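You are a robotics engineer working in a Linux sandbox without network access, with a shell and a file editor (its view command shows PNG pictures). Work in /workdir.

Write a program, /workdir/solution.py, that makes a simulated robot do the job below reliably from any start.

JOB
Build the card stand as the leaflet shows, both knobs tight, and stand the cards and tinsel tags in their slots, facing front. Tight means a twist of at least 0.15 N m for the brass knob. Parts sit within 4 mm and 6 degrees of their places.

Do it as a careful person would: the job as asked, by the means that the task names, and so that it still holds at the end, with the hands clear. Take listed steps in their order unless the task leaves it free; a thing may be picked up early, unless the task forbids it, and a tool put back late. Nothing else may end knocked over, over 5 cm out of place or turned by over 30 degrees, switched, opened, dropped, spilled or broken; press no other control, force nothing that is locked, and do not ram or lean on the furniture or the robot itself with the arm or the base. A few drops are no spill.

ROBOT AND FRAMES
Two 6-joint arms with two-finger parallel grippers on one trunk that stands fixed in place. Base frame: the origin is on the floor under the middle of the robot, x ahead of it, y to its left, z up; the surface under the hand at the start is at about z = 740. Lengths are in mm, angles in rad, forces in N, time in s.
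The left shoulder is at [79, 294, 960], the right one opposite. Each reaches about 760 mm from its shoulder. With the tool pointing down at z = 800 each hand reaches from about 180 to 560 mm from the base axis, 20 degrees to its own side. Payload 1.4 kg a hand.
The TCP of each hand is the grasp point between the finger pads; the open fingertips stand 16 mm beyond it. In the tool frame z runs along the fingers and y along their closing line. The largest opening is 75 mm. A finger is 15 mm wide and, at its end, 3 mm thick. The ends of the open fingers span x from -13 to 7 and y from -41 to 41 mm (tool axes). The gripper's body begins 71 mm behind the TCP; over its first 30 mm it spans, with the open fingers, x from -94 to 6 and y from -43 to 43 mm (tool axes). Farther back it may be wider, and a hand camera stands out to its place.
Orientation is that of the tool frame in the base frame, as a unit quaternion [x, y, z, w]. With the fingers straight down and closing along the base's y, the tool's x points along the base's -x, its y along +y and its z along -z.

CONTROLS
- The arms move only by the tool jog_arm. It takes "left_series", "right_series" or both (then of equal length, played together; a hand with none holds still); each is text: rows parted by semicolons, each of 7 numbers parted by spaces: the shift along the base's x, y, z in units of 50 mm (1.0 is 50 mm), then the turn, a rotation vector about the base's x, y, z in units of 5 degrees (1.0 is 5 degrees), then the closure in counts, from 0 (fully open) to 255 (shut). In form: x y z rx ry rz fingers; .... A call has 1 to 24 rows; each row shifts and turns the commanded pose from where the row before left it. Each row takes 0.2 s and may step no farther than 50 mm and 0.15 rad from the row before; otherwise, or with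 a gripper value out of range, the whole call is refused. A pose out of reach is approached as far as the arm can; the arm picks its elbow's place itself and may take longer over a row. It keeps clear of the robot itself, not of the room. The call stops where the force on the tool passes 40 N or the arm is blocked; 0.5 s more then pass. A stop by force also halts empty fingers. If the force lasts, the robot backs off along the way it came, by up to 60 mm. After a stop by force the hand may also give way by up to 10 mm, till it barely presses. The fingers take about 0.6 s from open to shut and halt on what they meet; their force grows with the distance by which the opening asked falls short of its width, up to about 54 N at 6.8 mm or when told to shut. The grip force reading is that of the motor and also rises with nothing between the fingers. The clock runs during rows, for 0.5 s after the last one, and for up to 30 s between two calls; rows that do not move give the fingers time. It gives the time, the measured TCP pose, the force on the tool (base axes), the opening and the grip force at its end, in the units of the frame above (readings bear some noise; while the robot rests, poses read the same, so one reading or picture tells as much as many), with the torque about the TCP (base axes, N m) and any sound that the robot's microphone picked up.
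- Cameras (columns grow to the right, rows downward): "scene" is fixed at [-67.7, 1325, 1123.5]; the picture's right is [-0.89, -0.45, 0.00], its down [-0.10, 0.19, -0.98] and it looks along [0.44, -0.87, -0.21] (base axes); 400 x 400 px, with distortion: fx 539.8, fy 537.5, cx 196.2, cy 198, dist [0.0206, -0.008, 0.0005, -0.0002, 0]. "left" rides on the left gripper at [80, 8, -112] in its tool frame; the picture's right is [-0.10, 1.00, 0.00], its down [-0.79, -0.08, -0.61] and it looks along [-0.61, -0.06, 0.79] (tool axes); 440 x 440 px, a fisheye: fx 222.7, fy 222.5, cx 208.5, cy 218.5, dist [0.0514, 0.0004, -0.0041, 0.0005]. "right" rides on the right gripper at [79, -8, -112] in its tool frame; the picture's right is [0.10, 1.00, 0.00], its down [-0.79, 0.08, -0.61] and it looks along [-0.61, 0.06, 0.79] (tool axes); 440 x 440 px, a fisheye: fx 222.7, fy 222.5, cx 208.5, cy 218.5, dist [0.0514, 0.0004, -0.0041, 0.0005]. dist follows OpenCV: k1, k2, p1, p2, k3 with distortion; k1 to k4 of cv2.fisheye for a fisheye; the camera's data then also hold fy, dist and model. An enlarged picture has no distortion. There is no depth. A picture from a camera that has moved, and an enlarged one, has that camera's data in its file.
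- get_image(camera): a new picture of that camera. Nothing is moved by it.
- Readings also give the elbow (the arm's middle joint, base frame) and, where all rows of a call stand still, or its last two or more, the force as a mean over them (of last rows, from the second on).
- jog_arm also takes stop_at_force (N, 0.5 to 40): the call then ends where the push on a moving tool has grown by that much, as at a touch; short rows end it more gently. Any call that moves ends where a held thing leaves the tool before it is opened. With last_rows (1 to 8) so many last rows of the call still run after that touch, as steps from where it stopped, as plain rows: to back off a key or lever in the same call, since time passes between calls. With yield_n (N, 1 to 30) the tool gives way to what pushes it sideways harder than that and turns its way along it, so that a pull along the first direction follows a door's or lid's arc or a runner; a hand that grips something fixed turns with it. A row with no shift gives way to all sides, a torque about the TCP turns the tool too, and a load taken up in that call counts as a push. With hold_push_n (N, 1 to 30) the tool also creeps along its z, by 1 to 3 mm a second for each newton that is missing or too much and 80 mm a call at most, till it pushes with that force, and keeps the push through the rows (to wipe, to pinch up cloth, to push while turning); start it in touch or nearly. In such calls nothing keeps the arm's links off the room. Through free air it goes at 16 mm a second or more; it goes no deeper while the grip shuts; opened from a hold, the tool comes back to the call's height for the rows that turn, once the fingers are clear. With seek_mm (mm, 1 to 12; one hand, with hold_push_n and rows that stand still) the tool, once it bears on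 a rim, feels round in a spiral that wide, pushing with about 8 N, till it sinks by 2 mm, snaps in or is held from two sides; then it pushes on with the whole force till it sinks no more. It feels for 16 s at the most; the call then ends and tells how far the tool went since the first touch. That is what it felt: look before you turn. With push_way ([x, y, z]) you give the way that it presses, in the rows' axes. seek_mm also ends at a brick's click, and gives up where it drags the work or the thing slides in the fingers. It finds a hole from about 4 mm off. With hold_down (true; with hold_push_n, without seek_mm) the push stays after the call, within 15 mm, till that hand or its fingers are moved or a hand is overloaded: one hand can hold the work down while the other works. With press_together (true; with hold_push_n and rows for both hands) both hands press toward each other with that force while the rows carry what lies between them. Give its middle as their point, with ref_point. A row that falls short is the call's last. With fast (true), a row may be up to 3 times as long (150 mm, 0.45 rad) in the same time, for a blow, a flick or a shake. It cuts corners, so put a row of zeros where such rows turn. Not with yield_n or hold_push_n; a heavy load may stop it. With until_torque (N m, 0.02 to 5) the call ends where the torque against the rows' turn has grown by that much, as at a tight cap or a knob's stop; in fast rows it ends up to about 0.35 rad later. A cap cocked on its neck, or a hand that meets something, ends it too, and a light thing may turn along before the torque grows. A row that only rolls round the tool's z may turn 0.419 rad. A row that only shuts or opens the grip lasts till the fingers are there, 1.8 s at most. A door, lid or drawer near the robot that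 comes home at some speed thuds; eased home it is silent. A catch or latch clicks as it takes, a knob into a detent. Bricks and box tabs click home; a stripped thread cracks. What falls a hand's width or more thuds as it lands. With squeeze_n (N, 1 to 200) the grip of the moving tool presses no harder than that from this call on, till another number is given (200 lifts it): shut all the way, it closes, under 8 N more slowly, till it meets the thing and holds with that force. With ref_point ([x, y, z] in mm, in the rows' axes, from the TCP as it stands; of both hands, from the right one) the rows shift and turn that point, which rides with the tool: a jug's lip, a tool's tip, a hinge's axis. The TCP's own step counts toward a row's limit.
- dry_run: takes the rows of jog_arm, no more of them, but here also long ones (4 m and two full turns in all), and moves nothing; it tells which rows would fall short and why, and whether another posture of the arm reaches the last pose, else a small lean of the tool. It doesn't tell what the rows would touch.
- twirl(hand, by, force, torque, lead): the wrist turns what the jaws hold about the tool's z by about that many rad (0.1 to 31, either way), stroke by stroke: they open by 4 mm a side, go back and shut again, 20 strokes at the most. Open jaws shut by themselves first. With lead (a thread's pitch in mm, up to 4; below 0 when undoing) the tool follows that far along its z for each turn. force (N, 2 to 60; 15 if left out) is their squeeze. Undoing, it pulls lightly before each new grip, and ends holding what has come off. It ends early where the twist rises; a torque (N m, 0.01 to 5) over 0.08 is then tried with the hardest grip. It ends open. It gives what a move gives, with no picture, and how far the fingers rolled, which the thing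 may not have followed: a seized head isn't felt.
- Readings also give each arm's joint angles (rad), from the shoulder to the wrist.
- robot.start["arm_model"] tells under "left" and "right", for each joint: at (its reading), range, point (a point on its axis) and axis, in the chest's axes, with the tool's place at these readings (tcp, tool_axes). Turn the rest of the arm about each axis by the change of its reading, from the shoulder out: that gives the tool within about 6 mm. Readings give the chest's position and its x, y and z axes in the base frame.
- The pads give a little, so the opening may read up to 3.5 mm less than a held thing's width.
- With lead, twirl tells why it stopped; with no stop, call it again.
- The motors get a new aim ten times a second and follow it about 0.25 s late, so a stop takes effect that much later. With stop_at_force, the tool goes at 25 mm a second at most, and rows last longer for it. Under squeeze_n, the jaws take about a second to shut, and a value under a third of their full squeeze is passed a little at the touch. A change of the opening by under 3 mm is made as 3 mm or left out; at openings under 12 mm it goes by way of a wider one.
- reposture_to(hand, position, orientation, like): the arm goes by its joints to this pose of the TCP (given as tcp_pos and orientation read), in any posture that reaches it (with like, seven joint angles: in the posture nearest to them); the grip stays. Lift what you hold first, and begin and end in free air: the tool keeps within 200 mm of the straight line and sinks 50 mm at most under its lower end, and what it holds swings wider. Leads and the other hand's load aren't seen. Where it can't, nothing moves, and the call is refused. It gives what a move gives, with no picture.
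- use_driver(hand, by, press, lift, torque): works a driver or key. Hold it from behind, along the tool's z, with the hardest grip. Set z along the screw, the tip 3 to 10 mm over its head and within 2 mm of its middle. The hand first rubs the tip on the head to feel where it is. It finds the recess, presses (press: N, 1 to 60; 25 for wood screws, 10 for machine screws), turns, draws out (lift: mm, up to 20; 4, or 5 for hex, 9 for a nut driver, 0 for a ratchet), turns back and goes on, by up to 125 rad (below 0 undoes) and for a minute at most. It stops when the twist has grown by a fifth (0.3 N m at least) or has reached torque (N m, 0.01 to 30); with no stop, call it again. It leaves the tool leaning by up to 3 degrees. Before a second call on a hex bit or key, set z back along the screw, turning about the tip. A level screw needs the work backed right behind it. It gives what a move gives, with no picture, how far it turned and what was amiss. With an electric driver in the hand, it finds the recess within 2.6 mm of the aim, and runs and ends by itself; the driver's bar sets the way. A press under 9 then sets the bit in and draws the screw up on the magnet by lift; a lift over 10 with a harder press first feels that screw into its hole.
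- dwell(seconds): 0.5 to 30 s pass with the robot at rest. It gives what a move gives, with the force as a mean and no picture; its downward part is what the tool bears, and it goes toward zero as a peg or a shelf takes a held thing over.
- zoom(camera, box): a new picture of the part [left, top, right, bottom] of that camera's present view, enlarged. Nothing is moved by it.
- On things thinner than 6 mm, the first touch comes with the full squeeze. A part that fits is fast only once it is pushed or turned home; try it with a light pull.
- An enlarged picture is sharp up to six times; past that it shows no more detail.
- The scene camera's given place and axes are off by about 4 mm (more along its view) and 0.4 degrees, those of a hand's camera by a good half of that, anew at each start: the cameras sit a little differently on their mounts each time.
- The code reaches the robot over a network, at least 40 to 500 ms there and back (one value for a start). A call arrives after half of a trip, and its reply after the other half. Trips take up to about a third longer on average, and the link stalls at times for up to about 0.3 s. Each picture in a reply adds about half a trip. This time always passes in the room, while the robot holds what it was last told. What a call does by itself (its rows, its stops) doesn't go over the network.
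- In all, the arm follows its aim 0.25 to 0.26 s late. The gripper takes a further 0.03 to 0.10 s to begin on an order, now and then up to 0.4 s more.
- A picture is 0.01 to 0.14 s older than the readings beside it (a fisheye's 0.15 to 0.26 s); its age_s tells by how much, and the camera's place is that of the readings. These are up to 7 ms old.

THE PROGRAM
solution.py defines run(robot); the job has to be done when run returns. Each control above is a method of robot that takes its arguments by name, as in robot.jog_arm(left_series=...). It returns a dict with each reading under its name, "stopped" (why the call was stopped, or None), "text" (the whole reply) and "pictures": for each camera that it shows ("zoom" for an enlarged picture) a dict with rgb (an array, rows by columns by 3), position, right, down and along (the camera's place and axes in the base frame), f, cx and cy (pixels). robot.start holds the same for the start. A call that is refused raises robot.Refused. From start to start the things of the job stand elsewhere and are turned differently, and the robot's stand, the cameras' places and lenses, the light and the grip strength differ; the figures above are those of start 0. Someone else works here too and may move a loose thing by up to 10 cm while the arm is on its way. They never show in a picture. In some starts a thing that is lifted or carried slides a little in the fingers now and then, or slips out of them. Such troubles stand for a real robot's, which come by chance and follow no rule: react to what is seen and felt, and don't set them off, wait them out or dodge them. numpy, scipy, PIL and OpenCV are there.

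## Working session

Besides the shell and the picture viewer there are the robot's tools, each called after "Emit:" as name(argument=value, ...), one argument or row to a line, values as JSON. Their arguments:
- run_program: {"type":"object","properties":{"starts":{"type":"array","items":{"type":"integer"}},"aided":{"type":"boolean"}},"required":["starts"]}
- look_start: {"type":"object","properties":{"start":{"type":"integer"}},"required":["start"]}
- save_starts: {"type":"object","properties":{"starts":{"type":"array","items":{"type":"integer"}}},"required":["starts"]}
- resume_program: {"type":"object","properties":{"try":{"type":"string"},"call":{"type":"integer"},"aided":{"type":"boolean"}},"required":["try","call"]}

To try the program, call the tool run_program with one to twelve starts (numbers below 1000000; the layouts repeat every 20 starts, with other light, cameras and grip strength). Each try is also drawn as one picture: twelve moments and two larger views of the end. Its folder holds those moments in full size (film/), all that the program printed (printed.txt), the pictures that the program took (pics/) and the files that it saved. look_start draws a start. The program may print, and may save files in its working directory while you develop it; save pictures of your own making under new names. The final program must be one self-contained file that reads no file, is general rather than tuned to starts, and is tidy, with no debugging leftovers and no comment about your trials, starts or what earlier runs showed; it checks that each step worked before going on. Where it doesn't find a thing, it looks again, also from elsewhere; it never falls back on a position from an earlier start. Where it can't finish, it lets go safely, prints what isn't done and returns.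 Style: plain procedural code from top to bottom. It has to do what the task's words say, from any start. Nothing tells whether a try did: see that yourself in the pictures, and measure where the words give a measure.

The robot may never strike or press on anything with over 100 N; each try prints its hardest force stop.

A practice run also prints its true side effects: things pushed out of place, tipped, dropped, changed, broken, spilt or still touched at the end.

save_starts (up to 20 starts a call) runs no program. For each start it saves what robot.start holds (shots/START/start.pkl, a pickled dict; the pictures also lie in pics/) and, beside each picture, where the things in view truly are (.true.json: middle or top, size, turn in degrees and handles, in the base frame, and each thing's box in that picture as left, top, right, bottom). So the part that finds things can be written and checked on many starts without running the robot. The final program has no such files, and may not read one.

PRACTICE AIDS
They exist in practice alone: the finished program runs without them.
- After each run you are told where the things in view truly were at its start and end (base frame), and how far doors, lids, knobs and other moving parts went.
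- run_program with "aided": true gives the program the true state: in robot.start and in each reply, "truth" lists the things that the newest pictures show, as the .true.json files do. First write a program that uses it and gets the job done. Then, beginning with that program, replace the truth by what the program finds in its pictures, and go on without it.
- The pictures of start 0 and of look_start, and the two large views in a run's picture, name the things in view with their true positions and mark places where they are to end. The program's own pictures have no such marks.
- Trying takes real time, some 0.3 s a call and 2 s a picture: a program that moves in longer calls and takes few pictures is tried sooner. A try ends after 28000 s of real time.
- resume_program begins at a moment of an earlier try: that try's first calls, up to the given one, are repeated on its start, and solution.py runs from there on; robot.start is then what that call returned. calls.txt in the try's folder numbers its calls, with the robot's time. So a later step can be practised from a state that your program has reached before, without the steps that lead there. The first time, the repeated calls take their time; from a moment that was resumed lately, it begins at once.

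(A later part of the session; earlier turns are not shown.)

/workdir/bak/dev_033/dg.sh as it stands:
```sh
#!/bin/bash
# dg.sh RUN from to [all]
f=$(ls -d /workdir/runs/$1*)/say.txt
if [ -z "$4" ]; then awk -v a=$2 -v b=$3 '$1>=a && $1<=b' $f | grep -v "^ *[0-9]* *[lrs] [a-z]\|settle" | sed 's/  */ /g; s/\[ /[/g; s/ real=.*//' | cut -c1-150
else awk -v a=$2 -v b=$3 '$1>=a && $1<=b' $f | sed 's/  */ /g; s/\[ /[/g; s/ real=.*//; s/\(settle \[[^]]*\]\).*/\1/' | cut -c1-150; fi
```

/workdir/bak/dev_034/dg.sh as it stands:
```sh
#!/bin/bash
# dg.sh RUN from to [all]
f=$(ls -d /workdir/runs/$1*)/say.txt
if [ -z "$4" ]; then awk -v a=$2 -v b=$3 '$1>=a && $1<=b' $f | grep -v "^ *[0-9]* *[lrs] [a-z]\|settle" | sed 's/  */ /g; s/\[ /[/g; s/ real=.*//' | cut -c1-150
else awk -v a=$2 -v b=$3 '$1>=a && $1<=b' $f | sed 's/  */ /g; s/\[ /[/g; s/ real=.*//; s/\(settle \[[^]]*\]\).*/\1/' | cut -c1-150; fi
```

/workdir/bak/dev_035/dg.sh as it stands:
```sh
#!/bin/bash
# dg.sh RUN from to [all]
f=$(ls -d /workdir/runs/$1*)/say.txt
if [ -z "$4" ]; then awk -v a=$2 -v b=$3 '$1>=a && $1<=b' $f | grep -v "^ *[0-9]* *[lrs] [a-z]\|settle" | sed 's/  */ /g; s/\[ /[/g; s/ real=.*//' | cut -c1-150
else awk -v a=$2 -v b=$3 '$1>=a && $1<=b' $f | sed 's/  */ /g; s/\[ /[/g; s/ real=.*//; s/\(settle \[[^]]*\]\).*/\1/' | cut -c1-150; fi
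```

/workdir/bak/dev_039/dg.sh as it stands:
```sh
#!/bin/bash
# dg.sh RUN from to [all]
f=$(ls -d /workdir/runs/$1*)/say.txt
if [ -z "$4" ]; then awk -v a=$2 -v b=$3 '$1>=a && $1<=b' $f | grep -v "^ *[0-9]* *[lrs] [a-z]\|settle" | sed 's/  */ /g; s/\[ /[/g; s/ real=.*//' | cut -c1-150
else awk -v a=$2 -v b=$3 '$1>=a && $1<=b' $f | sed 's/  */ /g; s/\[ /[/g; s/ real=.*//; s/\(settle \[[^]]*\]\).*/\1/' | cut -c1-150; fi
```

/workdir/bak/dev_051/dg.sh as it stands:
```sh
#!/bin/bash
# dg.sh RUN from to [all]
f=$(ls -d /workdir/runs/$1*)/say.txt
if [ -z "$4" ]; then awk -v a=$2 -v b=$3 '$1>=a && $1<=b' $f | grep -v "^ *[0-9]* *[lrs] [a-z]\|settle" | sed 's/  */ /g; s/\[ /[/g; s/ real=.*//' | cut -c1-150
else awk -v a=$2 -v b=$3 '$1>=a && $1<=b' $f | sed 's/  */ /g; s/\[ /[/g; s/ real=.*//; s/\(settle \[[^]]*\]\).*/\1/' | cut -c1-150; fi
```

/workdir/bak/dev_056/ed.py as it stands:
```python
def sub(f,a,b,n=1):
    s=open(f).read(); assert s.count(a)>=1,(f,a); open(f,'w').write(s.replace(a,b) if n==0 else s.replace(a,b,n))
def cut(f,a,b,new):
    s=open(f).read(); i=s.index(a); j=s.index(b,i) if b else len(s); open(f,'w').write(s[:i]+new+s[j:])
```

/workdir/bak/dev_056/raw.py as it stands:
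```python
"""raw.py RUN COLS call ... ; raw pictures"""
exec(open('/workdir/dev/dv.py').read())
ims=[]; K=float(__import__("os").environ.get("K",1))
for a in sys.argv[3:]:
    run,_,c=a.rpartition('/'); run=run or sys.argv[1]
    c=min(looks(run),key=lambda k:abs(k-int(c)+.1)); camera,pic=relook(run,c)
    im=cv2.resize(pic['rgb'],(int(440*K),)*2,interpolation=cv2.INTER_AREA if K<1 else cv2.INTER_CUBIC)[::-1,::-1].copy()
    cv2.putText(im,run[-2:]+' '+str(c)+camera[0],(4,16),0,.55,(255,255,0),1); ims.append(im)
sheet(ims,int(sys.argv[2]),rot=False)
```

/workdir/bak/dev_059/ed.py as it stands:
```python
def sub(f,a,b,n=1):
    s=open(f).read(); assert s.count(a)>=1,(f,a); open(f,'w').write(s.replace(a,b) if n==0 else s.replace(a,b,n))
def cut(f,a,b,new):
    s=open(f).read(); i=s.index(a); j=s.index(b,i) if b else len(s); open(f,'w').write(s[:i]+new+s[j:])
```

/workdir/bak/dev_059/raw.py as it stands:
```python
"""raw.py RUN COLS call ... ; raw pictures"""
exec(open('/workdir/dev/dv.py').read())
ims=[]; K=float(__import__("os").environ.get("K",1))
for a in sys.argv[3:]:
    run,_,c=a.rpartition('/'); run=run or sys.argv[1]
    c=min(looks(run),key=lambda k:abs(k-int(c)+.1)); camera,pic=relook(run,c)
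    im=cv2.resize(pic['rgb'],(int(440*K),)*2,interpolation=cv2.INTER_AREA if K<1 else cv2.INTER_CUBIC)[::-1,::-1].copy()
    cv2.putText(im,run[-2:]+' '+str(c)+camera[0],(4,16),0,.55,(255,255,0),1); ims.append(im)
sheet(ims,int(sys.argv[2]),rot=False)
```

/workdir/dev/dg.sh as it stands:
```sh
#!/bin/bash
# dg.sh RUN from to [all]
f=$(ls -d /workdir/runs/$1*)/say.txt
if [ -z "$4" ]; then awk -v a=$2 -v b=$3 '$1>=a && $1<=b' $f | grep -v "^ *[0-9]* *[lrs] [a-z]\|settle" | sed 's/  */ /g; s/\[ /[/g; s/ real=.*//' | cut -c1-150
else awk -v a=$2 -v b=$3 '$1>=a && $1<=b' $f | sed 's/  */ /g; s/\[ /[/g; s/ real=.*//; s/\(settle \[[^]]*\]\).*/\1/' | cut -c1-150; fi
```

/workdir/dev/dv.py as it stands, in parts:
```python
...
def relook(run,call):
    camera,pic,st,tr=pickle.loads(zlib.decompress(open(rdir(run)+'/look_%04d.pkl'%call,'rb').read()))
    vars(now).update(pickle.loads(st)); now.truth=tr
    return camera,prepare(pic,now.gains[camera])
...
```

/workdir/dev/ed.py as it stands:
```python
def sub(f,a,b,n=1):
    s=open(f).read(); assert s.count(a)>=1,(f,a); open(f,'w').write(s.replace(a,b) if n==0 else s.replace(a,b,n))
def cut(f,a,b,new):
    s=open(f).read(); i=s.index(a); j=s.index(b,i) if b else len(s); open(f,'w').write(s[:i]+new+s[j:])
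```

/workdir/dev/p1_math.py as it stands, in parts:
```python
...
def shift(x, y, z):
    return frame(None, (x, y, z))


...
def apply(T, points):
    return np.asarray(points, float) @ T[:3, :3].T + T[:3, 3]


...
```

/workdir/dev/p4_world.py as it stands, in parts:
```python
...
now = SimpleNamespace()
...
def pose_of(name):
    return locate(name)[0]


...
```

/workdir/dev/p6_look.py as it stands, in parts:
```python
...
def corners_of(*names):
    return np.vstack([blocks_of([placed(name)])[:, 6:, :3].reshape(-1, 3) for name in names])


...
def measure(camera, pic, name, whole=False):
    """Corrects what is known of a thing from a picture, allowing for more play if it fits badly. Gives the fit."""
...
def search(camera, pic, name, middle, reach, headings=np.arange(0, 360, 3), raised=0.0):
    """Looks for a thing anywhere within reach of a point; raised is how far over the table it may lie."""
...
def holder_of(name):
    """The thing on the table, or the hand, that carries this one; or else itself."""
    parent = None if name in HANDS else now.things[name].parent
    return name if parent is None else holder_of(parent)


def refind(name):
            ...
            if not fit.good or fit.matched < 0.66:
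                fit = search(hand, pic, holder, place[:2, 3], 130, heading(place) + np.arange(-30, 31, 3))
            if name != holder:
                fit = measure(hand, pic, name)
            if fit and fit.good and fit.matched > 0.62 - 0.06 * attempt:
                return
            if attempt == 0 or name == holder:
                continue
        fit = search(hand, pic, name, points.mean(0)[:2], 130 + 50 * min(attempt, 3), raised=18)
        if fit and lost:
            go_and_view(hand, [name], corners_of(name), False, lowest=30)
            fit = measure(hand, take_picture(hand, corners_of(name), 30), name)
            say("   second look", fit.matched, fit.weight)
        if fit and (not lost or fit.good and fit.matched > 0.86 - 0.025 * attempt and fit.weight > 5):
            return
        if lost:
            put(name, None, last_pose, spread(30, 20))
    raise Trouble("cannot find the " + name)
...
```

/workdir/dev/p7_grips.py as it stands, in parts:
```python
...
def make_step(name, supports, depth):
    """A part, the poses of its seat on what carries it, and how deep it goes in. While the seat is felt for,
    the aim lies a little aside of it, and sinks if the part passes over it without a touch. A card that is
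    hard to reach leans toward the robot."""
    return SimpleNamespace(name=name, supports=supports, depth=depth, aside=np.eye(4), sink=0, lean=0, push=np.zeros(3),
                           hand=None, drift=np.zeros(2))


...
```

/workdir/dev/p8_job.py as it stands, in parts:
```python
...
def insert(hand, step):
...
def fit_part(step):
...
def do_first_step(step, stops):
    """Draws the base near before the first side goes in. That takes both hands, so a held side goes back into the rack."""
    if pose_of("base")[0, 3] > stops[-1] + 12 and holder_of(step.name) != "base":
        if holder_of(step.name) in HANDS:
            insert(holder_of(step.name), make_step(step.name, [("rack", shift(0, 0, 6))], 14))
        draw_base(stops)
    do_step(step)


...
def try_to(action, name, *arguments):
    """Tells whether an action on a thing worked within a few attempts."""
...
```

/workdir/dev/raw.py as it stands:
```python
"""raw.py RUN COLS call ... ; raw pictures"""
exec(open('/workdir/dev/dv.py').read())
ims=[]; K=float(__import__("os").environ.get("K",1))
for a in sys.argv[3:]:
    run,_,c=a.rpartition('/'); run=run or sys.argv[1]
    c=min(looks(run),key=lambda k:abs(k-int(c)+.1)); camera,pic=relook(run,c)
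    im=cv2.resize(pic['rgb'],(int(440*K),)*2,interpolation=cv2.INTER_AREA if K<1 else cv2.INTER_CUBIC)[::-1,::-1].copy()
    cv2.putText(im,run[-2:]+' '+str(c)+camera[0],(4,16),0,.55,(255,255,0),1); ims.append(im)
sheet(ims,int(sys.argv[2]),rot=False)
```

```bash
cd /workdir/dev; python3 - <<'E'
from ed import sub
sub('p8_job.py','insert(holder_of(step.name), make_step(step.name, [("rack", shift(0, 0, 6))], 14))','fit_part(make_step(step.name, [("rack", shift(0, 0, 6))], 14))')
E
ls ../runs/059_start152 ../runs/059_start152/film; ./dg.sh 059_start152 85 135 | cut -c1-200
```

```text
../runs/059_start152:
calls.txt
film
film.png
log.pkl
look_0003.pkl
look_0005.pkl
look_0007.pkl
look_0009.pkl
look_0011.pkl
look_0013.pkl
look_0015.pkl
look_0022.pkl
look_0023.pkl
look_0031.pkl
look_0033.pkl
look_0036.pkl
look_0037.pkl
look_0038.pkl
look_0039.pkl
look_0041.pkl
look_0042.pkl
look_0048.pkl
look_0049.pkl
look_0053.pkl
look_0055.pkl
look_0057.pkl
look_0059.pkl
look_0061.pkl
look_0076.pkl
look_0078.pkl
look_0087.pkl
look_0088.pkl
look_0091.pkl
look_0092.pkl
look_0099.pkl
look_0100.pkl
look_0107.pkl
look_0108.pkl
look_0112.pkl
look_0114.pkl
look_0121.pkl
look_0122.pkl
look_0125.pkl
look_0126.pkl
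look_0133.pkl
look_0134.pkl
look_0138.pkl
look_0140.pkl
look_0142.pkl
look_0150.pkl
look_0153.pkl
look_0156.pkl
look_0158.pkl
look_0161.pkl
look_0163.pkl
look_0166.pkl
look_0168.pkl
look_0171.pkl
look_0173.pkl
look_0175.pkl
look_0178.pkl
look_0180.pkl
look_0183.pkl
look_0185.pkl
look_0188.pkl
look_0190.pkl
look_0193.pkl
look_0194.pkl
look_0196.pkl
look_0199.pkl
look_0201.pkl
look_0204.pkl
look_0205.pkl
look_0208.pkl
look_0210.pkl
look_0213.pkl
look_0215.pkl
look_0217.pkl
look_0220.pkl
look_0222.pkl
look_0225.pkl
look_0227.pkl
look_0230.pkl
look_0232.pkl
look_0234.pkl
look_0237.pkl
look_0238.pkl
look_0240.pkl
look_0243.pkl
look_0245.pkl
look_0248.pkl
look_0250.pkl
look_0253.pkl
look_0255.pkl
look_0258.pkl
look_0259.pkl
look_0261.pkl
look_0264.pkl
look_0266.pkl
look_0269.pkl
look_0271.pkl
look_0274.pkl
look_0276.pkl
look_0279.pkl
look_0280.pkl
look_0282.pkl
look_0285.pkl
look_0287.pkl
look_0290.pkl
look_0292.pkl
look_0295.pkl
look_0297.pkl
look_0300.pkl
look_0302.pkl
look_0304.pkl
look_0307.pkl
look_0309.pkl
look_0312.pkl
look_0314.pkl
look_0317.pkl
look_0319.pkl
look_0322.pkl
look_0324.pkl
look_0326.pkl
look_0329.pkl
look_0331.pkl
look_0334.pkl
look_0336.pkl
look_0339.pkl
look_0341.pkl
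look_0344.pkl
pics
printed.txt
say.txt
solution.py
state_0013.pkl
state_0033.pkl
state_0076.pkl
state_0083.pkl
state_0112.pkl
state_0118.pkl
state_0138.pkl
state_0146.pkl
state_0345.pkl

../runs/059_start152/film:
00_0s.png
01_27s.png
02_70s.png
03_96s.png
04_124s.png
05_164s.png
06_241s.png
07_303s.png
08_381s.png
09_473s.png
10_655s.png
11_743s.png
 88 doubt 0.7455639884299852
 88 doubt 0.7455639884299852
 96 glide [3.7 54.9 12.0 | -4.8 -0.7 0.1] [22.1 12. ] [-1.1, -1.8, -0.5]
 97 glide [4.4 -4.8 32.4 | -1.1 -0.8 0.1] [33.6 31.3] [-2.8, -5.0, -2.5]
 104 glide [2.3 55.7 6.1 | -4.6 -0.4 -0.0] [15.7 6.1] [1.7, 4.6, 2.0]
 105 glide [2.0 59.4 9.4 | -0.4 -0.8 0.2] [10.3 9.4] [-3.0, -5.5, -1.8]
 106 glide [0.7 -1.5 0.5 | -0.1 -0.5 -0.2] [0.7 0.4] [-4.1, -6.0, -1.8]
 108 seated? side 0 [1.1 0.6 0.4 | 0.1 -0.4 -0.0] [0.3 0.5]
 112 seated? side 0 [0.5 0.4 0.4 | -0.2 0.5 0.3] [0.7 0.2]
 112 == do_step side 1 t=220
 114 close_on right side 1 pad [0. -8. 56.] z [0. -0.3 -1. ]
 118 glide [2.3 -0.7 33.5 | -0.0 -0.2 -0.1] [-22. -21.9] [0.5, 1.0, -2.0]
 118 == insert right side 1 t=237
 122 doubt 0.6736353724874715
 122 doubt 0.6736353724874715
 130 glide [0.1 -54.6 5.9 | 4.7 0.2 -0.0] [5.9 15.6] [0.3, 0.0, 1.1]
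 131 glide [0.2 -61.2 2.0 | 0.4 0.3 -0.0] [2. 2.8] [3.2, 1.9, -0.7]
 132 glide [0.7 -0.1 -0.3 | 0.2 -0.0 0.2] [-0.5 -0.2] [-0.8, -1.4, 2.3]
 134 seated? side 1 [1.6 -0.6 0.9 | 0.2 -0.1 0.2] [0.7 1.1]
```

```bash
cd /workdir/dev; ./dg.sh 059_start152 138 200 all | cut -c1-200
```

```text
 138 l base m0.86 w34.3 c0.89 [0.1 0.3 -0.0 | 0.0 -0.0 0.0] 
 138 l side 1 m0.80 w43.0 c0.88 [-1.0 0.0 -1.0 | -0.4 -0.3 0.2] 
 138 seated? side 1 [0.9 -0.6 0.0 | -0.2 -0.5 0.5] [0.3 -0.2]
 138 == do_step red rail t=274
 138 refind red rail
 140 l base m0.90 w65.3 c0.87 [2.6 -0.5 0.1 | -0.1 -0.1 0.2] 
 142 slid red rail
 142 l red rail m0.91 w49.7 c0.70 [0.5 -5.0 1.7 | -0.6 0.9 0.1] 
 142 close_on left red rail pad [0. 0. 14.1] z [0. 0. -1.]
 143 settle [-2.0 0.2 -0.9 | -0.1 -0.3 -0.0]
 144 settle [0.1 0.3 -0.5 | 0.0 -0.1 -0.2]
 146 glide [-0.3 -0.2 34.1 | 0.0 0.1 -0.1] [21.8 19.4] [0.1, 0.7, -2.2]
 146 == insert left red rail t=294
 148 STOPPED stopped in row 7 (left hand): the held thing left the tool; the commanded pose is now the measured one
 148 TROUBLE red rail stopped in row 7 (left hand): the held thing left the tool; the commanded pose is now the measured one
 148 refind base
 150 r base m0.76 w99.3 c0.80 [-0.3 1.2 -2.0 | -0.1 0.1 -0.2] 
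 150 refind red rail
 153 r base m0.79 w107.6 c0.68 [-1.1 0.9 -2.3 | 0.3 0.1 0.2] 
 156 l base m0.87 w98.6 c0.80 [-3.3 -4.7 -0.8 | 0.1 0.3 -0.0] 
 158 l base m0.85 w78.8 c0.79 [-0.6 -0.5 0.2 | -0.1 0.1 0.1] 
 161 r base m0.73 w76.0 c0.75 [1.4 0.2 -1.5 | -0.0 0.0 0.1] 
 163 r base m0.77 w93.2 c0.75 [2.4 -3.4 -0.6 | -0.2 -0.0 -0.4] 
 166 l base m0.86 w75.5 c0.81 [-2.1 -1.6 -0.8 | 0.0 0.1 -0.2] 
 168 l base m0.87 w80.8 c0.73 [-0.4 -0.0 0.2 | 0.3 -0.0 0.0] 
 171 r base m0.81 w51.4 c0.77 [-1.2 0.0 -0.9 | 0.1 0.1 -0.2] 
 171 TROUBLE red rail cannot find the red rail
 171 refind base
 173 r base m0.75 w112.4 c0.78 [-0.3 2.9 -0.2 | 0.2 -0.0 0.1] 
 173 refind red rail
 175 r base m0.72 w65.0 c0.82 [2.2 -5.3 -1.4 | -0.4 0.1 -0.5] 
 178 l base m0.85 w59.5 c0.69 [3.7 -6.5 0.4 | -0.4 0.1 0.1] 
 180 l base m0.85 w85.4 c0.79 [-3.3 3.5 -2.6 | 0.3 0.3 0.0] 
 183 r base m0.81 w69.2 c0.78 [-2.9 0.5 -1.0 | 0.1 0.4 0.2] 
 185 r base m0.83 w88.0 c0.84 [0.6 -1.4 -0.3 | -0.2 -0.0 0.1] 
 188 l base m0.82 w92.5 c0.73 [-0.1 -1.0 0.9 | -0.2 0.0 0.1] 
 190 l base m0.81 w73.9 c0.65 [-0.2 2.9 -0.4 | 0.4 -0.1 0.0] 
 193 r base m0.85 w107.2 c0.83 [-1.3 0.0 -1.1 | -0.2 0.2 0.1] 
 193 TROUBLE red rail cannot find the red rail
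 193 refind base
 194 r base m0.83 w107.3 c0.83 [-0.2 -0.2 -0.6 | -0.1 0.2 0.0] 
 194 refind red rail
 196 r base m0.82 w87.2 c0.70 [-0.2 1.6 -0.2 | -0.0 -0.0 0.1] 
 199 l base m0.89 w80.2 c0.81 [-2.9 -1.4 -2.8 | 0.5 0.1 -0.3] 
```

View /workdir/runs/059_start152/film.png

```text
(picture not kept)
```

```bash
cd /workdir/dev; python3 raw.py 059_start152 3 153 156 158 161 166 168; cat p2_vision.py | sed -n '/^def template/,$p'
```

```text
def template(group, eye):
    """Of a group of (model, pose) as seen from a point: points on level edges with their headings,
    and points on faces with their colours."""
    scene, up = [(model, shift(*-eye) @ T) for model, T in group], np.array([0, 0, 1.0])
    edges = np.concatenate([apply(T, model["edges"]) for model, T in group])
    lengths = np.linalg.norm(edges[:, 1] - edges[:, 0], axis=1)
    edges = edges[(np.abs(edges[:, 0, 2] - edges[:, 1, 2]) < 0.1) & (lengths > min(12, lengths.max() / 4))]
    rim = np.array([[*(a + (b - a) * t), np.arctan2(b[1] - a[1], b[0] - a[0])] for a, b in edges
                    for t in np.linspace(0, 1, 2 + int(np.sqrt(np.linalg.norm(b - a)) / 2))[1:-1]])
    rays = rim[:, :3] - eye
    rim = rim[cast(scene, unit(rays), up)[0] > np.linalg.norm(rays, axis=1) - 0.5]
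    rng = np.random.default_rng(0)
    rays = np.vstack([apply(T, [*rng.uniform(m["low"], m["high"], (4 + 20 // len(group), 3)), *m["middles"]]) for m, T in scene])
    depth, colours, hit = cast(scene, unit(rays), up)
    depth = np.maximum(depth, np.linalg.norm(rays, axis=1) - 40)       # a part seen edge-on gets points down its face
    return rim, (eye + unit(rays) * depth[:, None])[hit >= 0], colours[hit >= 0]


def search_plane(pic, camera, pattern, middle, reach, headings, count):
    """The likeliest places and headings of a template on the table, within reach of a point."""
    rim, face, colours = pattern
    cell, inner = 4.0, int(reach / 4)
    border = int(np.linalg.norm(np.vstack([rim[:, :2], face[:, :2]]), axis=1).max() / cell) + 2
    steps = np.arange(-inner - border, inner + border + 1) * cell
    grid = np.stack(np.meshgrid(middle[0] + steps, middle[1] + steps, indexing="ij"), -1)

    @lru_cache(maxsize=None)
    def flattened(level):
        P = apply(inv(camera), np.insert(grid, 2, TABLE_Z + 7 * level, 2)).astype(np.float32)
        uv = project(pic, P)
        rgb = sample(pic, uv)
        return rgb, in_picture(pic, uv), np.gradient(np.log(rgb + 20), axis=(0, 1))

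    @lru_cache(maxsize=None)
    def edges_along(level, way):
        _, inside, (gx, gy) = flattened(level)
        sine, cosine = np.sin(way * np.pi / 12), np.cos(way * np.pi / 12)
        across, along = (np.sqrt(cv2.transform(g * g, np.ones((1, 3)))) for g in (gy * cosine - gx * sine, gx * cosine + gy * sine))
        return cv2.GaussianBlur(np.clip(across - 0.5 * along, 0, 0.15) / 0.15 * inside, (0, 0), 0.8)

    @lru_cache(maxsize=None)
    def likeness(level, colour):
        rgb, inside, _ = flattened(level)
        return cv2.GaussianBlur(colour_match(rgb, np.array(colour, np.float32)) * inside, (0, 0), 0.8)

    tints = [likeness(round(p[2] / 7), tuple(np.round(c / 8) * 8)) for p, c in zip(face, colours)]
    scores = np.zeros((len(headings), 2 * inner + 1, 2 * inner + 1), np.float32)
    for score, angle in zip(scores, headings):
        lines = [edges_along(round(p[2] / 7), round((p[3] + angle * DEG) * 12 / np.pi) % 12) for p in rim]
        for layers, points in ((lines, rim), (tints, face)):
            cells = np.round(apply(turn_z(angle), points[:, :3])[:, :2] / cell).astype(int) + border
            score += sum(layer[i:i + len(score), j:j + len(score)] for layer, (i, j) in zip(layers, cells)) / len(points)
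    peaks = np.argwhere(scores == maximum_filter(scores, (5, 7, 7)))
    peaks = peaks[np.argsort(-scores[tuple(peaks.T)])[:count]]
    return [(scores[a, i, j], shift(*grid[border + i, border + j], TABLE_Z) @ turn_z(headings[a])) for a, i, j in peaks]
```

View /workdir/pics/a.png

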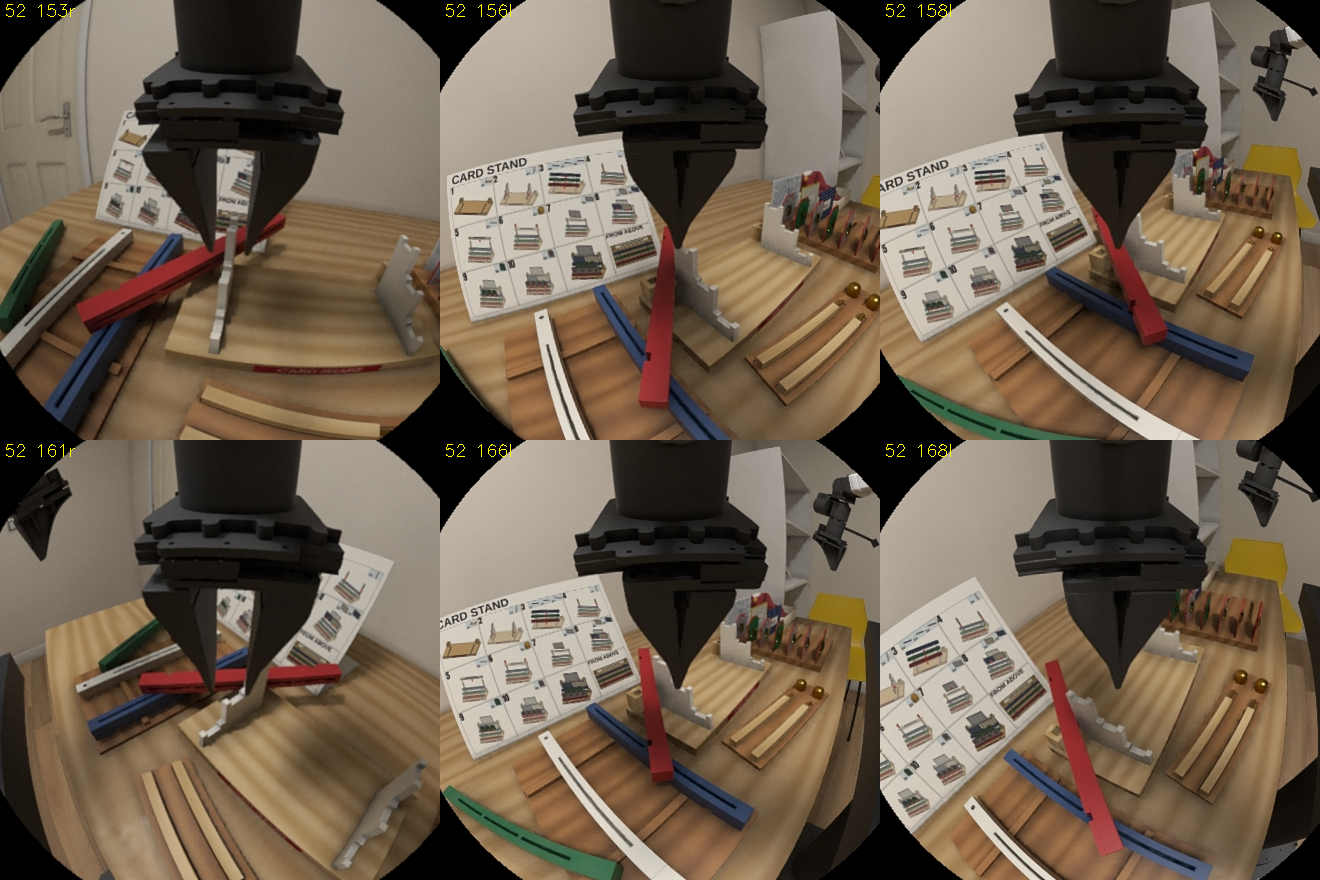

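```bash
cd /workdir/dev; grep -n "^def " dv.py; sed -n '/^def thaw/,/^def zzz/p' dv.py | head -70; cat harness.py | head -90
```

```text
5:def load(run,f='log.pkl'): return pickle.load(open(sorted(glob.glob(f'/workdir/runs/{run}*/{f}'))[0],'rb'))
6:def overlay(pic,scene,groups,up,k=2):
15:def sheet(ims,cols,path='/workdir/pics/a.png',rot=True):
20:def ray(pic,C,u,v,rot=True):
28:def onplane(r,ax,val): o,d=r; return (o+d*(val-o[ax])/d[ax]).round(1)
29:def truth(s):
41:def fmt(T): return '(%.1f %.1f %.1f | %.1f)'%(*T[:3,3],heading(T))
43:def say(*a): print(*a)
44:def pretty(step): return "[%5.1f %5.1f %5.1f |%5.1f %5.1f %5.1f]" % tuple(step / [1, 1, 1, DEG, DEG, DEG])
45:def rdir(run): return sorted(glob.glob(f'/workdir/runs/{run}*'))[0]
46:def thaw(run,call): vars(now).update(pickle.load(open(rdir(run)+'/state_%04d.pkl'%call,'rb')))
47:def relook(run,call):
51:def looks(run): return sorted(int(f[-8:-4]) for f in glob.glob(rdir(run)+'/look_*.pkl'))
52:def drawn(camera,pic,names,k=1.5):
56:def who(hand,q,opening,load=None):
def thaw(run,call): vars(now).update(pickle.load(open(rdir(run)+'/state_%04d.pkl'%call,'rb')))
def relook(run,call):
    camera,pic,st,tr=pickle.loads(zlib.decompress(open(rdir(run)+'/look_%04d.pkl'%call,'rb').read()))
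    vars(now).update(pickle.loads(st)); now.truth=tr
    return camera,prepare(pic,now.gains[camera])
def looks(run): return sorted(int(f[-8:-4]) for f in glob.glob(rdir(run)+'/look_*.pkl'))
def drawn(camera,pic,names,k=1.5):
    all_names,scene,up=view_from(pose_of(camera+' camera'))
    im=overlay(pic,scene,[[all_names.index(n)] for n in names],up,k)
    return im if camera=='scene' else im[::-1,::-1].copy()
def who(hand,q,opening,load=None):
    links=arm_links(hand,q,opening); out=[]
    items=[(n,placed(n)) for n,t in now.things.items() if t.kind and t.parent not in HANDS]+list(zip(('table','trunk','leaflet','tub'),now.furniture))
    parts=[('%s%d'%(n,i),b[None]) for n,l in zip(('hand','wrist','fore','upper'),links[:3]) for i,b in enumerate(blocks_of([l]))]
    if load: parts+=[('load',blocks_of([(load[0],links[0][1]@load[1])]))]
    out=[(round(gap(b,blocks_of([it])),1),p,n) for p,b in parts for n,it in items]
    return sorted(out)[:4]


# ================================================================ development harness
import pickle, base64, zlib, time, traceback
np.set_printoptions(precision=1, suppress=True, linewidth=170)
DEV = SimpleNamespace(calls=0, pics=0, shot=0, truth=None, log=[], t0=time.time())
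TRUE_NAMES = {"stand base": "base", "stepped side": "side", "top bar": "bar", "tinsel tag": "tag"}


class Spy:
    def __init__(self, robot):
        self.robot, self.start, self.Refused = robot, robot.start, robot.Refused

    def __getattr__(self, name):
        def call(**kw):
            r = getattr(self.robot, name)(**kw)
            DEV.calls += 1
            DEV.pics += name in ("zoom", "get_image")
            if r.get("truth") and name in ("zoom", "get_image"):
                DEV.truth = r["truth"]
            if r.get("stopped"):
                say("STOPPED", r["stopped"])
            DEV.log.append((DEV.calls, name, kw, {k: v for k, v in r.items() if k != "pictures"}))
            return r
        return call


def say(*a):
    print("%4d" % DEV.calls, *a, file=open("say.txt", "a"))


def pretty(step):
    return "[%5.1f %5.1f %5.1f |%5.1f %5.1f %5.1f]" % tuple(step / [1, 1, 1, DEG, DEG, DEG])


def freeze():
    d = {k: v for k, v in vars(now).items() if k not in ("robot", "lenses")}
    d["reply"] = {k: v for k, v in now.reply.items() if k not in ("pictures", "truth")}
    d["lenses"] = {c: dict({k: v for k, v in l.items() if k not in ("rgb", "image")}, image=np.zeros((l["image"].shape[0], 1))) for c, l in now.lenses.items()}
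    return pickle.dumps(d)


def checkpoint(label):
    open("state_%04d.pkl" % DEV.calls, "wb").write(freeze())
    say("==", label, "t=%.0f real=%.0f pics=%d" % (now.reply["time_s"], time.time() - DEV.t0, DEV.pics), "cpu=%.0f" % time.process_time())


_measure, _take_picture = measure, take_picture


def take_picture(camera, *a, **k):
    pic = _take_picture(camera, *a, **k)
    pic["call"] = DEV.calls
    open("look_%04d.pkl" % DEV.calls, "wb").write(zlib.compress(pickle.dumps((camera, {k: v for k, v in pic.items() if k != "image"}, freeze(), DEV.truth)), 1))
    return pic


def measure(camera, pic, name, *a, **k):
    fit = _measure(camera, pic, name, *a, **k)
    if VERBOSE or not fit.good:
        say("   %s %-11s m%.2f w%4.1f c%.2f %s %s" % (camera[0], name, fit.matched, fit.weight, fit.colour, pretty(fit.step), "" if fit.good else "BAD"))
    return fit


def traced(name, show=lambda *a: ""):
    inner = globals()[name]

    def outer(*a, **k):
        if name in CHECKPOINTS:
            checkpoint(name + " " + str(show(*a)))
        else:
            say(" ", name, show(*a))
        return inner(*a, **k)
    globals()[name] = outer


CHECKPOINTS = ("do_step", "insert", "tighten")
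traced("tighten", lambda s: s.name)
traced("do_step", lambda s, *a: s.name)
traced("insert", lambda h, s, *a: h + " " + s.name)
traced("refind", lambda n: n)
traced("slide", lambda n, g, w, s, goals, *a: "%s %s" % (n, [T[:2, 3] for T in goals]))
traced("hand_over", lambda h, *a: h)
traced("close_on", lambda h, n, g, *a: "%s %s pad %s z %s" % (h, n, (g.pose @ PAD)[:3, 3], g.pose[:3, 2].round(2)))
traced("set_down", lambda h, *a: h)
_run, _pick_up = run, pick_up


def pick_up(name, places):
    if name == STOP:
```

```bash
cd /workdir/dev; head -4 dv.py; cat > t152.py <<'E'
from dv import *
import time
for call in (153,156,158,161,163,166,168,171):
    for raised in (18,70,120,170):
        camera,pic=relook('059_start152',call)
        measure(camera,pic,'base',whole=True)
        t=time.time()
        mid=corners_of('red rail').mean(0)[:2]
        try:
            fit=search(camera,pic,'red rail',mid,230,raised=raised)
        except Trouble as e: fit=None; print(e)
        T=pose_of('red rail')
        print(call,camera[0],raised,'%.1fs'%(time.time()-t), fit and ('m%.2f w%.0f c%.2f'%(fit.matched,fit.weight,fit.colour), apply(T,(0,0,13)).round(), T[:3,1].round(2), T[:3,2].round(2)))
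E
python3 t152.py
```

```text
import glob,pickle,time,json,sys
for _f in sorted(glob.glob('/workdir/dev/p[1-9]_*.py')): exec(compile(open(_f).read(),_f,'exec'))
from PIL import Image
np.set_printoptions(precision=2,suppress=True,linewidth=170)
153 r 18 0.9s False
153 r 70 1.3s ('m0.78 w38 c0.63', array([494., 169., 806.]), array([-0.78,  0.62, -0.06]), array([-0.62, -0.78, -0.04]))
153 r 120 0.7s ('m0.79 w39 c0.62', array([494., 169., 807.]), array([-0.78,  0.62, -0.06]), array([-0.62, -0.78, -0.03]))
153 r 170 1.9s False
156 l 18 0.9s False
156 l 70 1.1s ('m0.97 w15 c0.81', array([493., 163., 807.]), array([-0.78,  0.63, -0.06]), array([-0.62, -0.78, -0.04]))
156 l 120 1.0s ('m0.97 w31 c0.82', array([494., 164., 803.]), array([-0.79,  0.62, -0.03]), array([-0.61, -0.78, -0.08]))
156 l 170 0.7s ('m0.99 w31 c0.82', array([493., 164., 802.]), array([-0.79,  0.62, -0.02]), array([-0.61, -0.79, -0.08]))
158 l 18 1.0s False
158 l 70 1.2s ('m0.78 w22 c0.79', array([493., 165., 807.]), array([-0.78,  0.63, -0.06]), array([-0.63, -0.78, -0.05]))
158 l 120 1.0s ('m0.79 w21 c0.79', array([493., 165., 807.]), array([-0.78,  0.63, -0.07]), array([-0.62, -0.78, -0.04]))
158 l 170 0.7s ('m0.62 w29 c0.71', array([469., 197., 838.]), array([-0.75,  0.66,  0.08]), array([-0.02,  0.09, -1.  ]))
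161 r 18 0.9s False
161 r 70 0.8s ('m0.68 w34 c0.62', array([496., 164., 807.]), array([-0.8 ,  0.59, -0.03]), array([-0.59, -0.8 , -0.08]))
161 r 120 0.5s ('m0.86 w16 c0.62', array([497., 159., 810.]), array([-0.83,  0.56,  0.01]), array([0.56, 0.83, 0.08]))
161 r 170 1.3s False
163 r 18 0.8s False
163 r 70 1.3s ('m0.87 w30 c0.55', array([498., 161., 808.]), array([-0.81,  0.59, -0.03]), array([-0.59, -0.81, -0.03]))
163 r 120 1.4s False
163 r 170 1.6s ('m0.57 w38 c0.37', array([461., 105., 857.]), array([-0.94,  0.26,  0.23]), array([-0.27, -0.96,  0.01]))
166 l 18 1.1s False
166 l 70 1.1s ('m0.99 w16 c0.79', array([494., 163., 806.]), array([-0.78,  0.63, -0.06]), array([-0.62, -0.78, -0.05]))
166 l 120 1.4s ('m1.00 w16 c0.79', array([492., 164., 807.]), array([-0.78,  0.63, -0.05]), array([-0.62, -0.78, -0.05]))
166 l 170 0.6s ('m0.63 w17 c0.69', array([456., 194., 810.]), array([-0.77,  0.62, -0.17]), array([-0.62, -0.78, -0.05]))
168 l 18 1.1s False
168 l 70 1.3s ('m0.99 w34 c0.83', array([494., 164., 808.]), array([-0.78,  0.62, -0.05]), array([-0.62, -0.78, -0.07]))
168 l 120 1.0s ('m0.99 w34 c0.83', array([494., 164., 808.]), array([-0.78,  0.62, -0.05]), array([-0.62, -0.78, -0.07]))
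168 l 170 1.1s ('m0.99 w34 c0.83', array([494., 164., 808.]), array([-0.78,  0.62, -0.05]), array([-0.62, -0.78, -0.05]))
171 r 18 0.9s False
171 r 70 0.5s ('m0.78 w36 c0.64', array([496., 164., 808.]), array([-0.8 ,  0.6 , -0.03]), array([-0.6 , -0.8 , -0.06]))
171 r 120 0.6s ('m0.74 w36 c0.64', array([495., 164., 808.]), array([-0.8 ,  0.6 , -0.04]), array([-0.6 , -0.8 , -0.05]))
171 r 170 1.4s False
```

```bash
cd /workdir/dev; cat x6.py; cat mk.py; sed -n 90,140p harness.py
```

```text
def experiment():
    tighten(now.steps["knob 1"])
    home = pose_of("rack")
    for k in range(3):
        try_to(slide_rack, "rack", shift(min(0, 235 - home[0, 3]), 0, 0) @ home)
        try_to(slide_rack, "rack", home, 9)
"""python3 mk.py [final] | [exp.py [RUN CALL]] [-q]"""
import sys,glob,base64,zlib
args=[a for a in sys.argv[1:] if a!='-q']
src=''.join(open(f).read() for f in sorted(glob.glob('/workdir/dev/p[1-9]_*.py')))
if args[:1]!=['final']:
    state,call=None,0
    if len(args)>2:
        call=int(args[2]); f=sorted(glob.glob(f'/workdir/runs/{args[1]}*/state_{call:04d}.pkl'))[0]
        state=base64.b64encode(zlib.compress(open(f,'rb').read())).decode()
    src+=open('/workdir/dev/harness.py').read()+f'\nSTATE={state!r}\nFIRST_CALL={call}\nFRESH={len(args)==1}\nVERBOSE={"-q" not in sys.argv}\nSTOP={__import__("os").environ.get("STOP")!r}\nDROPS={__import__("os").environ.get("DROPS","[]")}\n'
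    if args: src+=open('/workdir/dev/'+args[0]).read()
else:
    src=''.join(l for l in src.splitlines(True) if not l.strip().startswith(('say(','strain = ','T = inv(seat_of(step)) @ pose_of(hand) @ inv(grip)')))
compile(src,'solution.py','exec')
open('/workdir/solution.py','w').write(src); print(len(src.splitlines()),'lines')
    if name == STOP:
        raise KeyboardInterrupt
    hand = _pick_up(name, places)
    if name in DEV.drops:
        DEV.drops.remove(name)
        way = DEV.rng.uniform((-10, -40, 30), (35, 40, 90))
        path = find_path(hand, joints_for(hand, shift(*way) @ pose_of(hand))[0])
        if path is not None:
            follow(hand, path[1:])
        set_opening(hand, now.arms[hand].width + 8)
        set_opening(hand, 0)
        say("DROPPED", name, way)
        raise Trouble("dropped for practice")
    return hand


def run(robot):
    spy = Spy(robot)
    DEV.rng = np.random.default_rng(int(abs(sum(robot.start["left_tcp_pos"] + robot.start["right_tcp_pos"])) * 10))
    DEV.drops = [str(DEV.rng.choice(group)) for group in DROPS]
    try:
        if STATE:
            vars(now).update(pickle.loads(zlib.decompress(base64.b64decode(STATE))))
            now.robot, DEV.calls = spy, FIRST_CALL
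            experiment()
        elif FRESH:
            begin(spy)
            experiment()
        else:
            _run(spy)
    except KeyboardInterrupt:
        print("STOP reached")
    except Exception:
        say(traceback.format_exc())
        print(traceback.format_exc()[-120:])
    checkpoint("end")
    pickle.dump(DEV.log, open("log.pkl", "wb"))
```

```bash
cd /workdir/dev; python3 - <<'E'
from ed import sub
sub('p6_look.py','''        fit = search(hand, pic, name, points.mean(0)[:2], 130 + 50 * min(attempt, 3), raised=18)
''','''        for raised in np.roll((18, 70, 130), -(attempt // 3)) if lost else (18,):      # it may have fallen onto other things
            fit = search(hand, pic, name, points.mean(0)[:2], 130 + 50 * min(attempt, 3), raised=raised)
            if fit:
                break
''')
E
cat > x8.py <<'E'
def experiment():
    for name in ("red rail", "green rail"):
        print(name, try_to(do_step, name, now.steps[name]))
E
python3 mk.py x8.py 059_start152 146; grep -E "TROUBLE|STOPPED" ../runs/059_start145/say.txt | cut -c1-200; ./dg.sh 059_start145 0 60 | cut -c1-200
```

```text
2622 lines
  29 TROUBLE side 0 a pose is out of reach
 526 TROUBLE knob 1 the knob 1 is not on its stud
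 577 TROUBLE knob 1 the knob 1 is not on its stud
 599 TROUBLE knob 1 the knob 1 is not on its stud
 622 TROUBLE knob 1 the knob 1 is not on its stud
 645 TROUBLE knob 1 the knob 1 is not on its stud
 681 STOPPED stopped in row 1 (left hand): the force on the tool passed its limit at 40 N (the readings are from after the stop); the commanded pose is now the measured one
 11 greenness [1. 1. 0. 7.7 0. 6.5 0. ]
 13 greenness [1. 0. 0. 7.7 0. 6.5 0. ]
 13 == do_step side 0 t=23
 15 close_on right side 0 pad [0. -40. 94.] z [0. 0.5 -0.9]
 19 glide [3.2 -3.6 34.1 | -1.3 -1.0 0.3] [-59.8 -62.5] [0.5, -0.4, -2.3]
 19 hand_over right
 23 slid side 0
 23 close_on left side 0 pad [0. -8. 56.] z [0. -0.7 -0.7]
 29 TROUBLE side 0 a pose is out of reach
 29 refind base
 33 slid side 0
 33 == do_step side 0 t=73
 33 hand_over right
 37 close_on left side 0 pad [0. -8. 56.] z [0. -0.7 -0.7]
 43 == insert left side 0 t=97
 47 doubt 0.641536449108433
 47 doubt 0.641536449108433
 52 glide [-0.7 57.7 6.5 | -4.2 -0.2 0.0] [15.2 6.5] [0.6, 0.1, 2.2]
 53 glide [0.4 60.4 7.0 | -0.2 -0.5 0.1] [7.3 7. ] [-2.9, 0.3, 1.6]
 54 glide [0.9 -0.5 0.5 | -0.0 -0.3 0.2] [0.5 0.4] [-0.7, -0.1, 4.7]
 56 seated? side 0 [-0.4 0.2 0.4 | 0.2 -0.3 0.1] [0.2 0.6]
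 60 seated? side 0 [0.3 -0.1 0.1 | 0.1 -0.1 -0.2] [-0. 0.1]
 60 == do_step side 1 t=132
```

Emit:
resume_program(
  try="059_start152",
  call=146,
)

```text
start 152: the program ran to its end; ended at 500 s after 89 calls; force stops 0; side effects: none; picture: runs/060_start152/film.png
truly, at the start (base frame, mm): stand base middle [484.0, 24.0, 768.0], turned -87.0 degrees; stepped side middle [304.0, -377.0, 804.0], turned -92.0 degrees; stepped side middle [384.0, -380.0, 804.0], turned -92.0 degrees; red rail middle [428.0, 299.0, 770.0], turned 0.0 degrees; green rail middle [462.0, 474.0, 763.0], turned -147.0 degrees; blue rail middle [428.0, 247.0, 770.0], turned 0.0 degrees; post middle [287.0, 50.0, 753.0], turned 78.0 degrees; post middle [330.0, 41.0, 753.0], turned 78.0 degrees; top bar middle [428.0, 351.0, 767.0], turned 0.0 degrees; tinsel tag middle [328.0, -255.0, 795.0], turned -92.0 degrees; tinsel tag middle [371.0, -256.0, 795.0], turned -92.0 degrees; tinsel tag middle [457.0, -259.0, 795.0], turned -92.0 degrees; tinsel tag middle [543.0, -262.0, 795.0], turned -92.0 degrees; tinsel tag middle [285.0, -253.0, 795.0], turned -92.0 degrees; tinsel tag middle [414.0, -258.0, 795.0], turned -92.0 degrees; tinsel tag middle [500.0, -260.0, 795.0], turned -92.0 degrees
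truly, at the end (base frame, mm): stand base middle [474.0, 22.0, 768.0], turned -88.0 degrees; stepped side middle [453.0, 139.0, 806.0], turned 2.0 degrees; stepped side middle [459.0, -97.0, 806.0], turned 2.0 degrees; red rail middle [416.0, 21.0, 787.0], turned 92.0 degrees; green rail middle [456.0, 21.0, 825.0], turned 92.0 degrees; blue rail middle [428.0, 249.0, 770.0], turned 1.0 degrees; post middle [287.0, 50.0, 753.0], turned 78.0 degrees; post middle [330.0, 41.0, 753.0], turned 78.0 degrees; top bar middle [428.0, 352.0, 767.0], turned 1.0 degrees; tinsel tag middle [328.0, -255.0, 795.0], turned -92.0 degrees; tinsel tag middle [371.0, -256.0, 795.0], turned -92.0 degrees; tinsel tag middle [457.0, -259.0, 795.0], turned -92.0 degrees; tinsel tag middle [543.0, -262.0, 795.0], turned -92.0 degrees; tinsel tag middle [285.0, -253.0, 795.0], turned -92.0 degrees; tinsel tag middle [414.0, -258.0, 795.0], turned -92.0 degrees; tinsel tag middle [500.0, -260.0, 795.0], turned -92.0 degrees
red rail: stopped in row 7 (left hand): the held thing left the tool; the commanded pose is now the measured one
red rail True
green rail True
```

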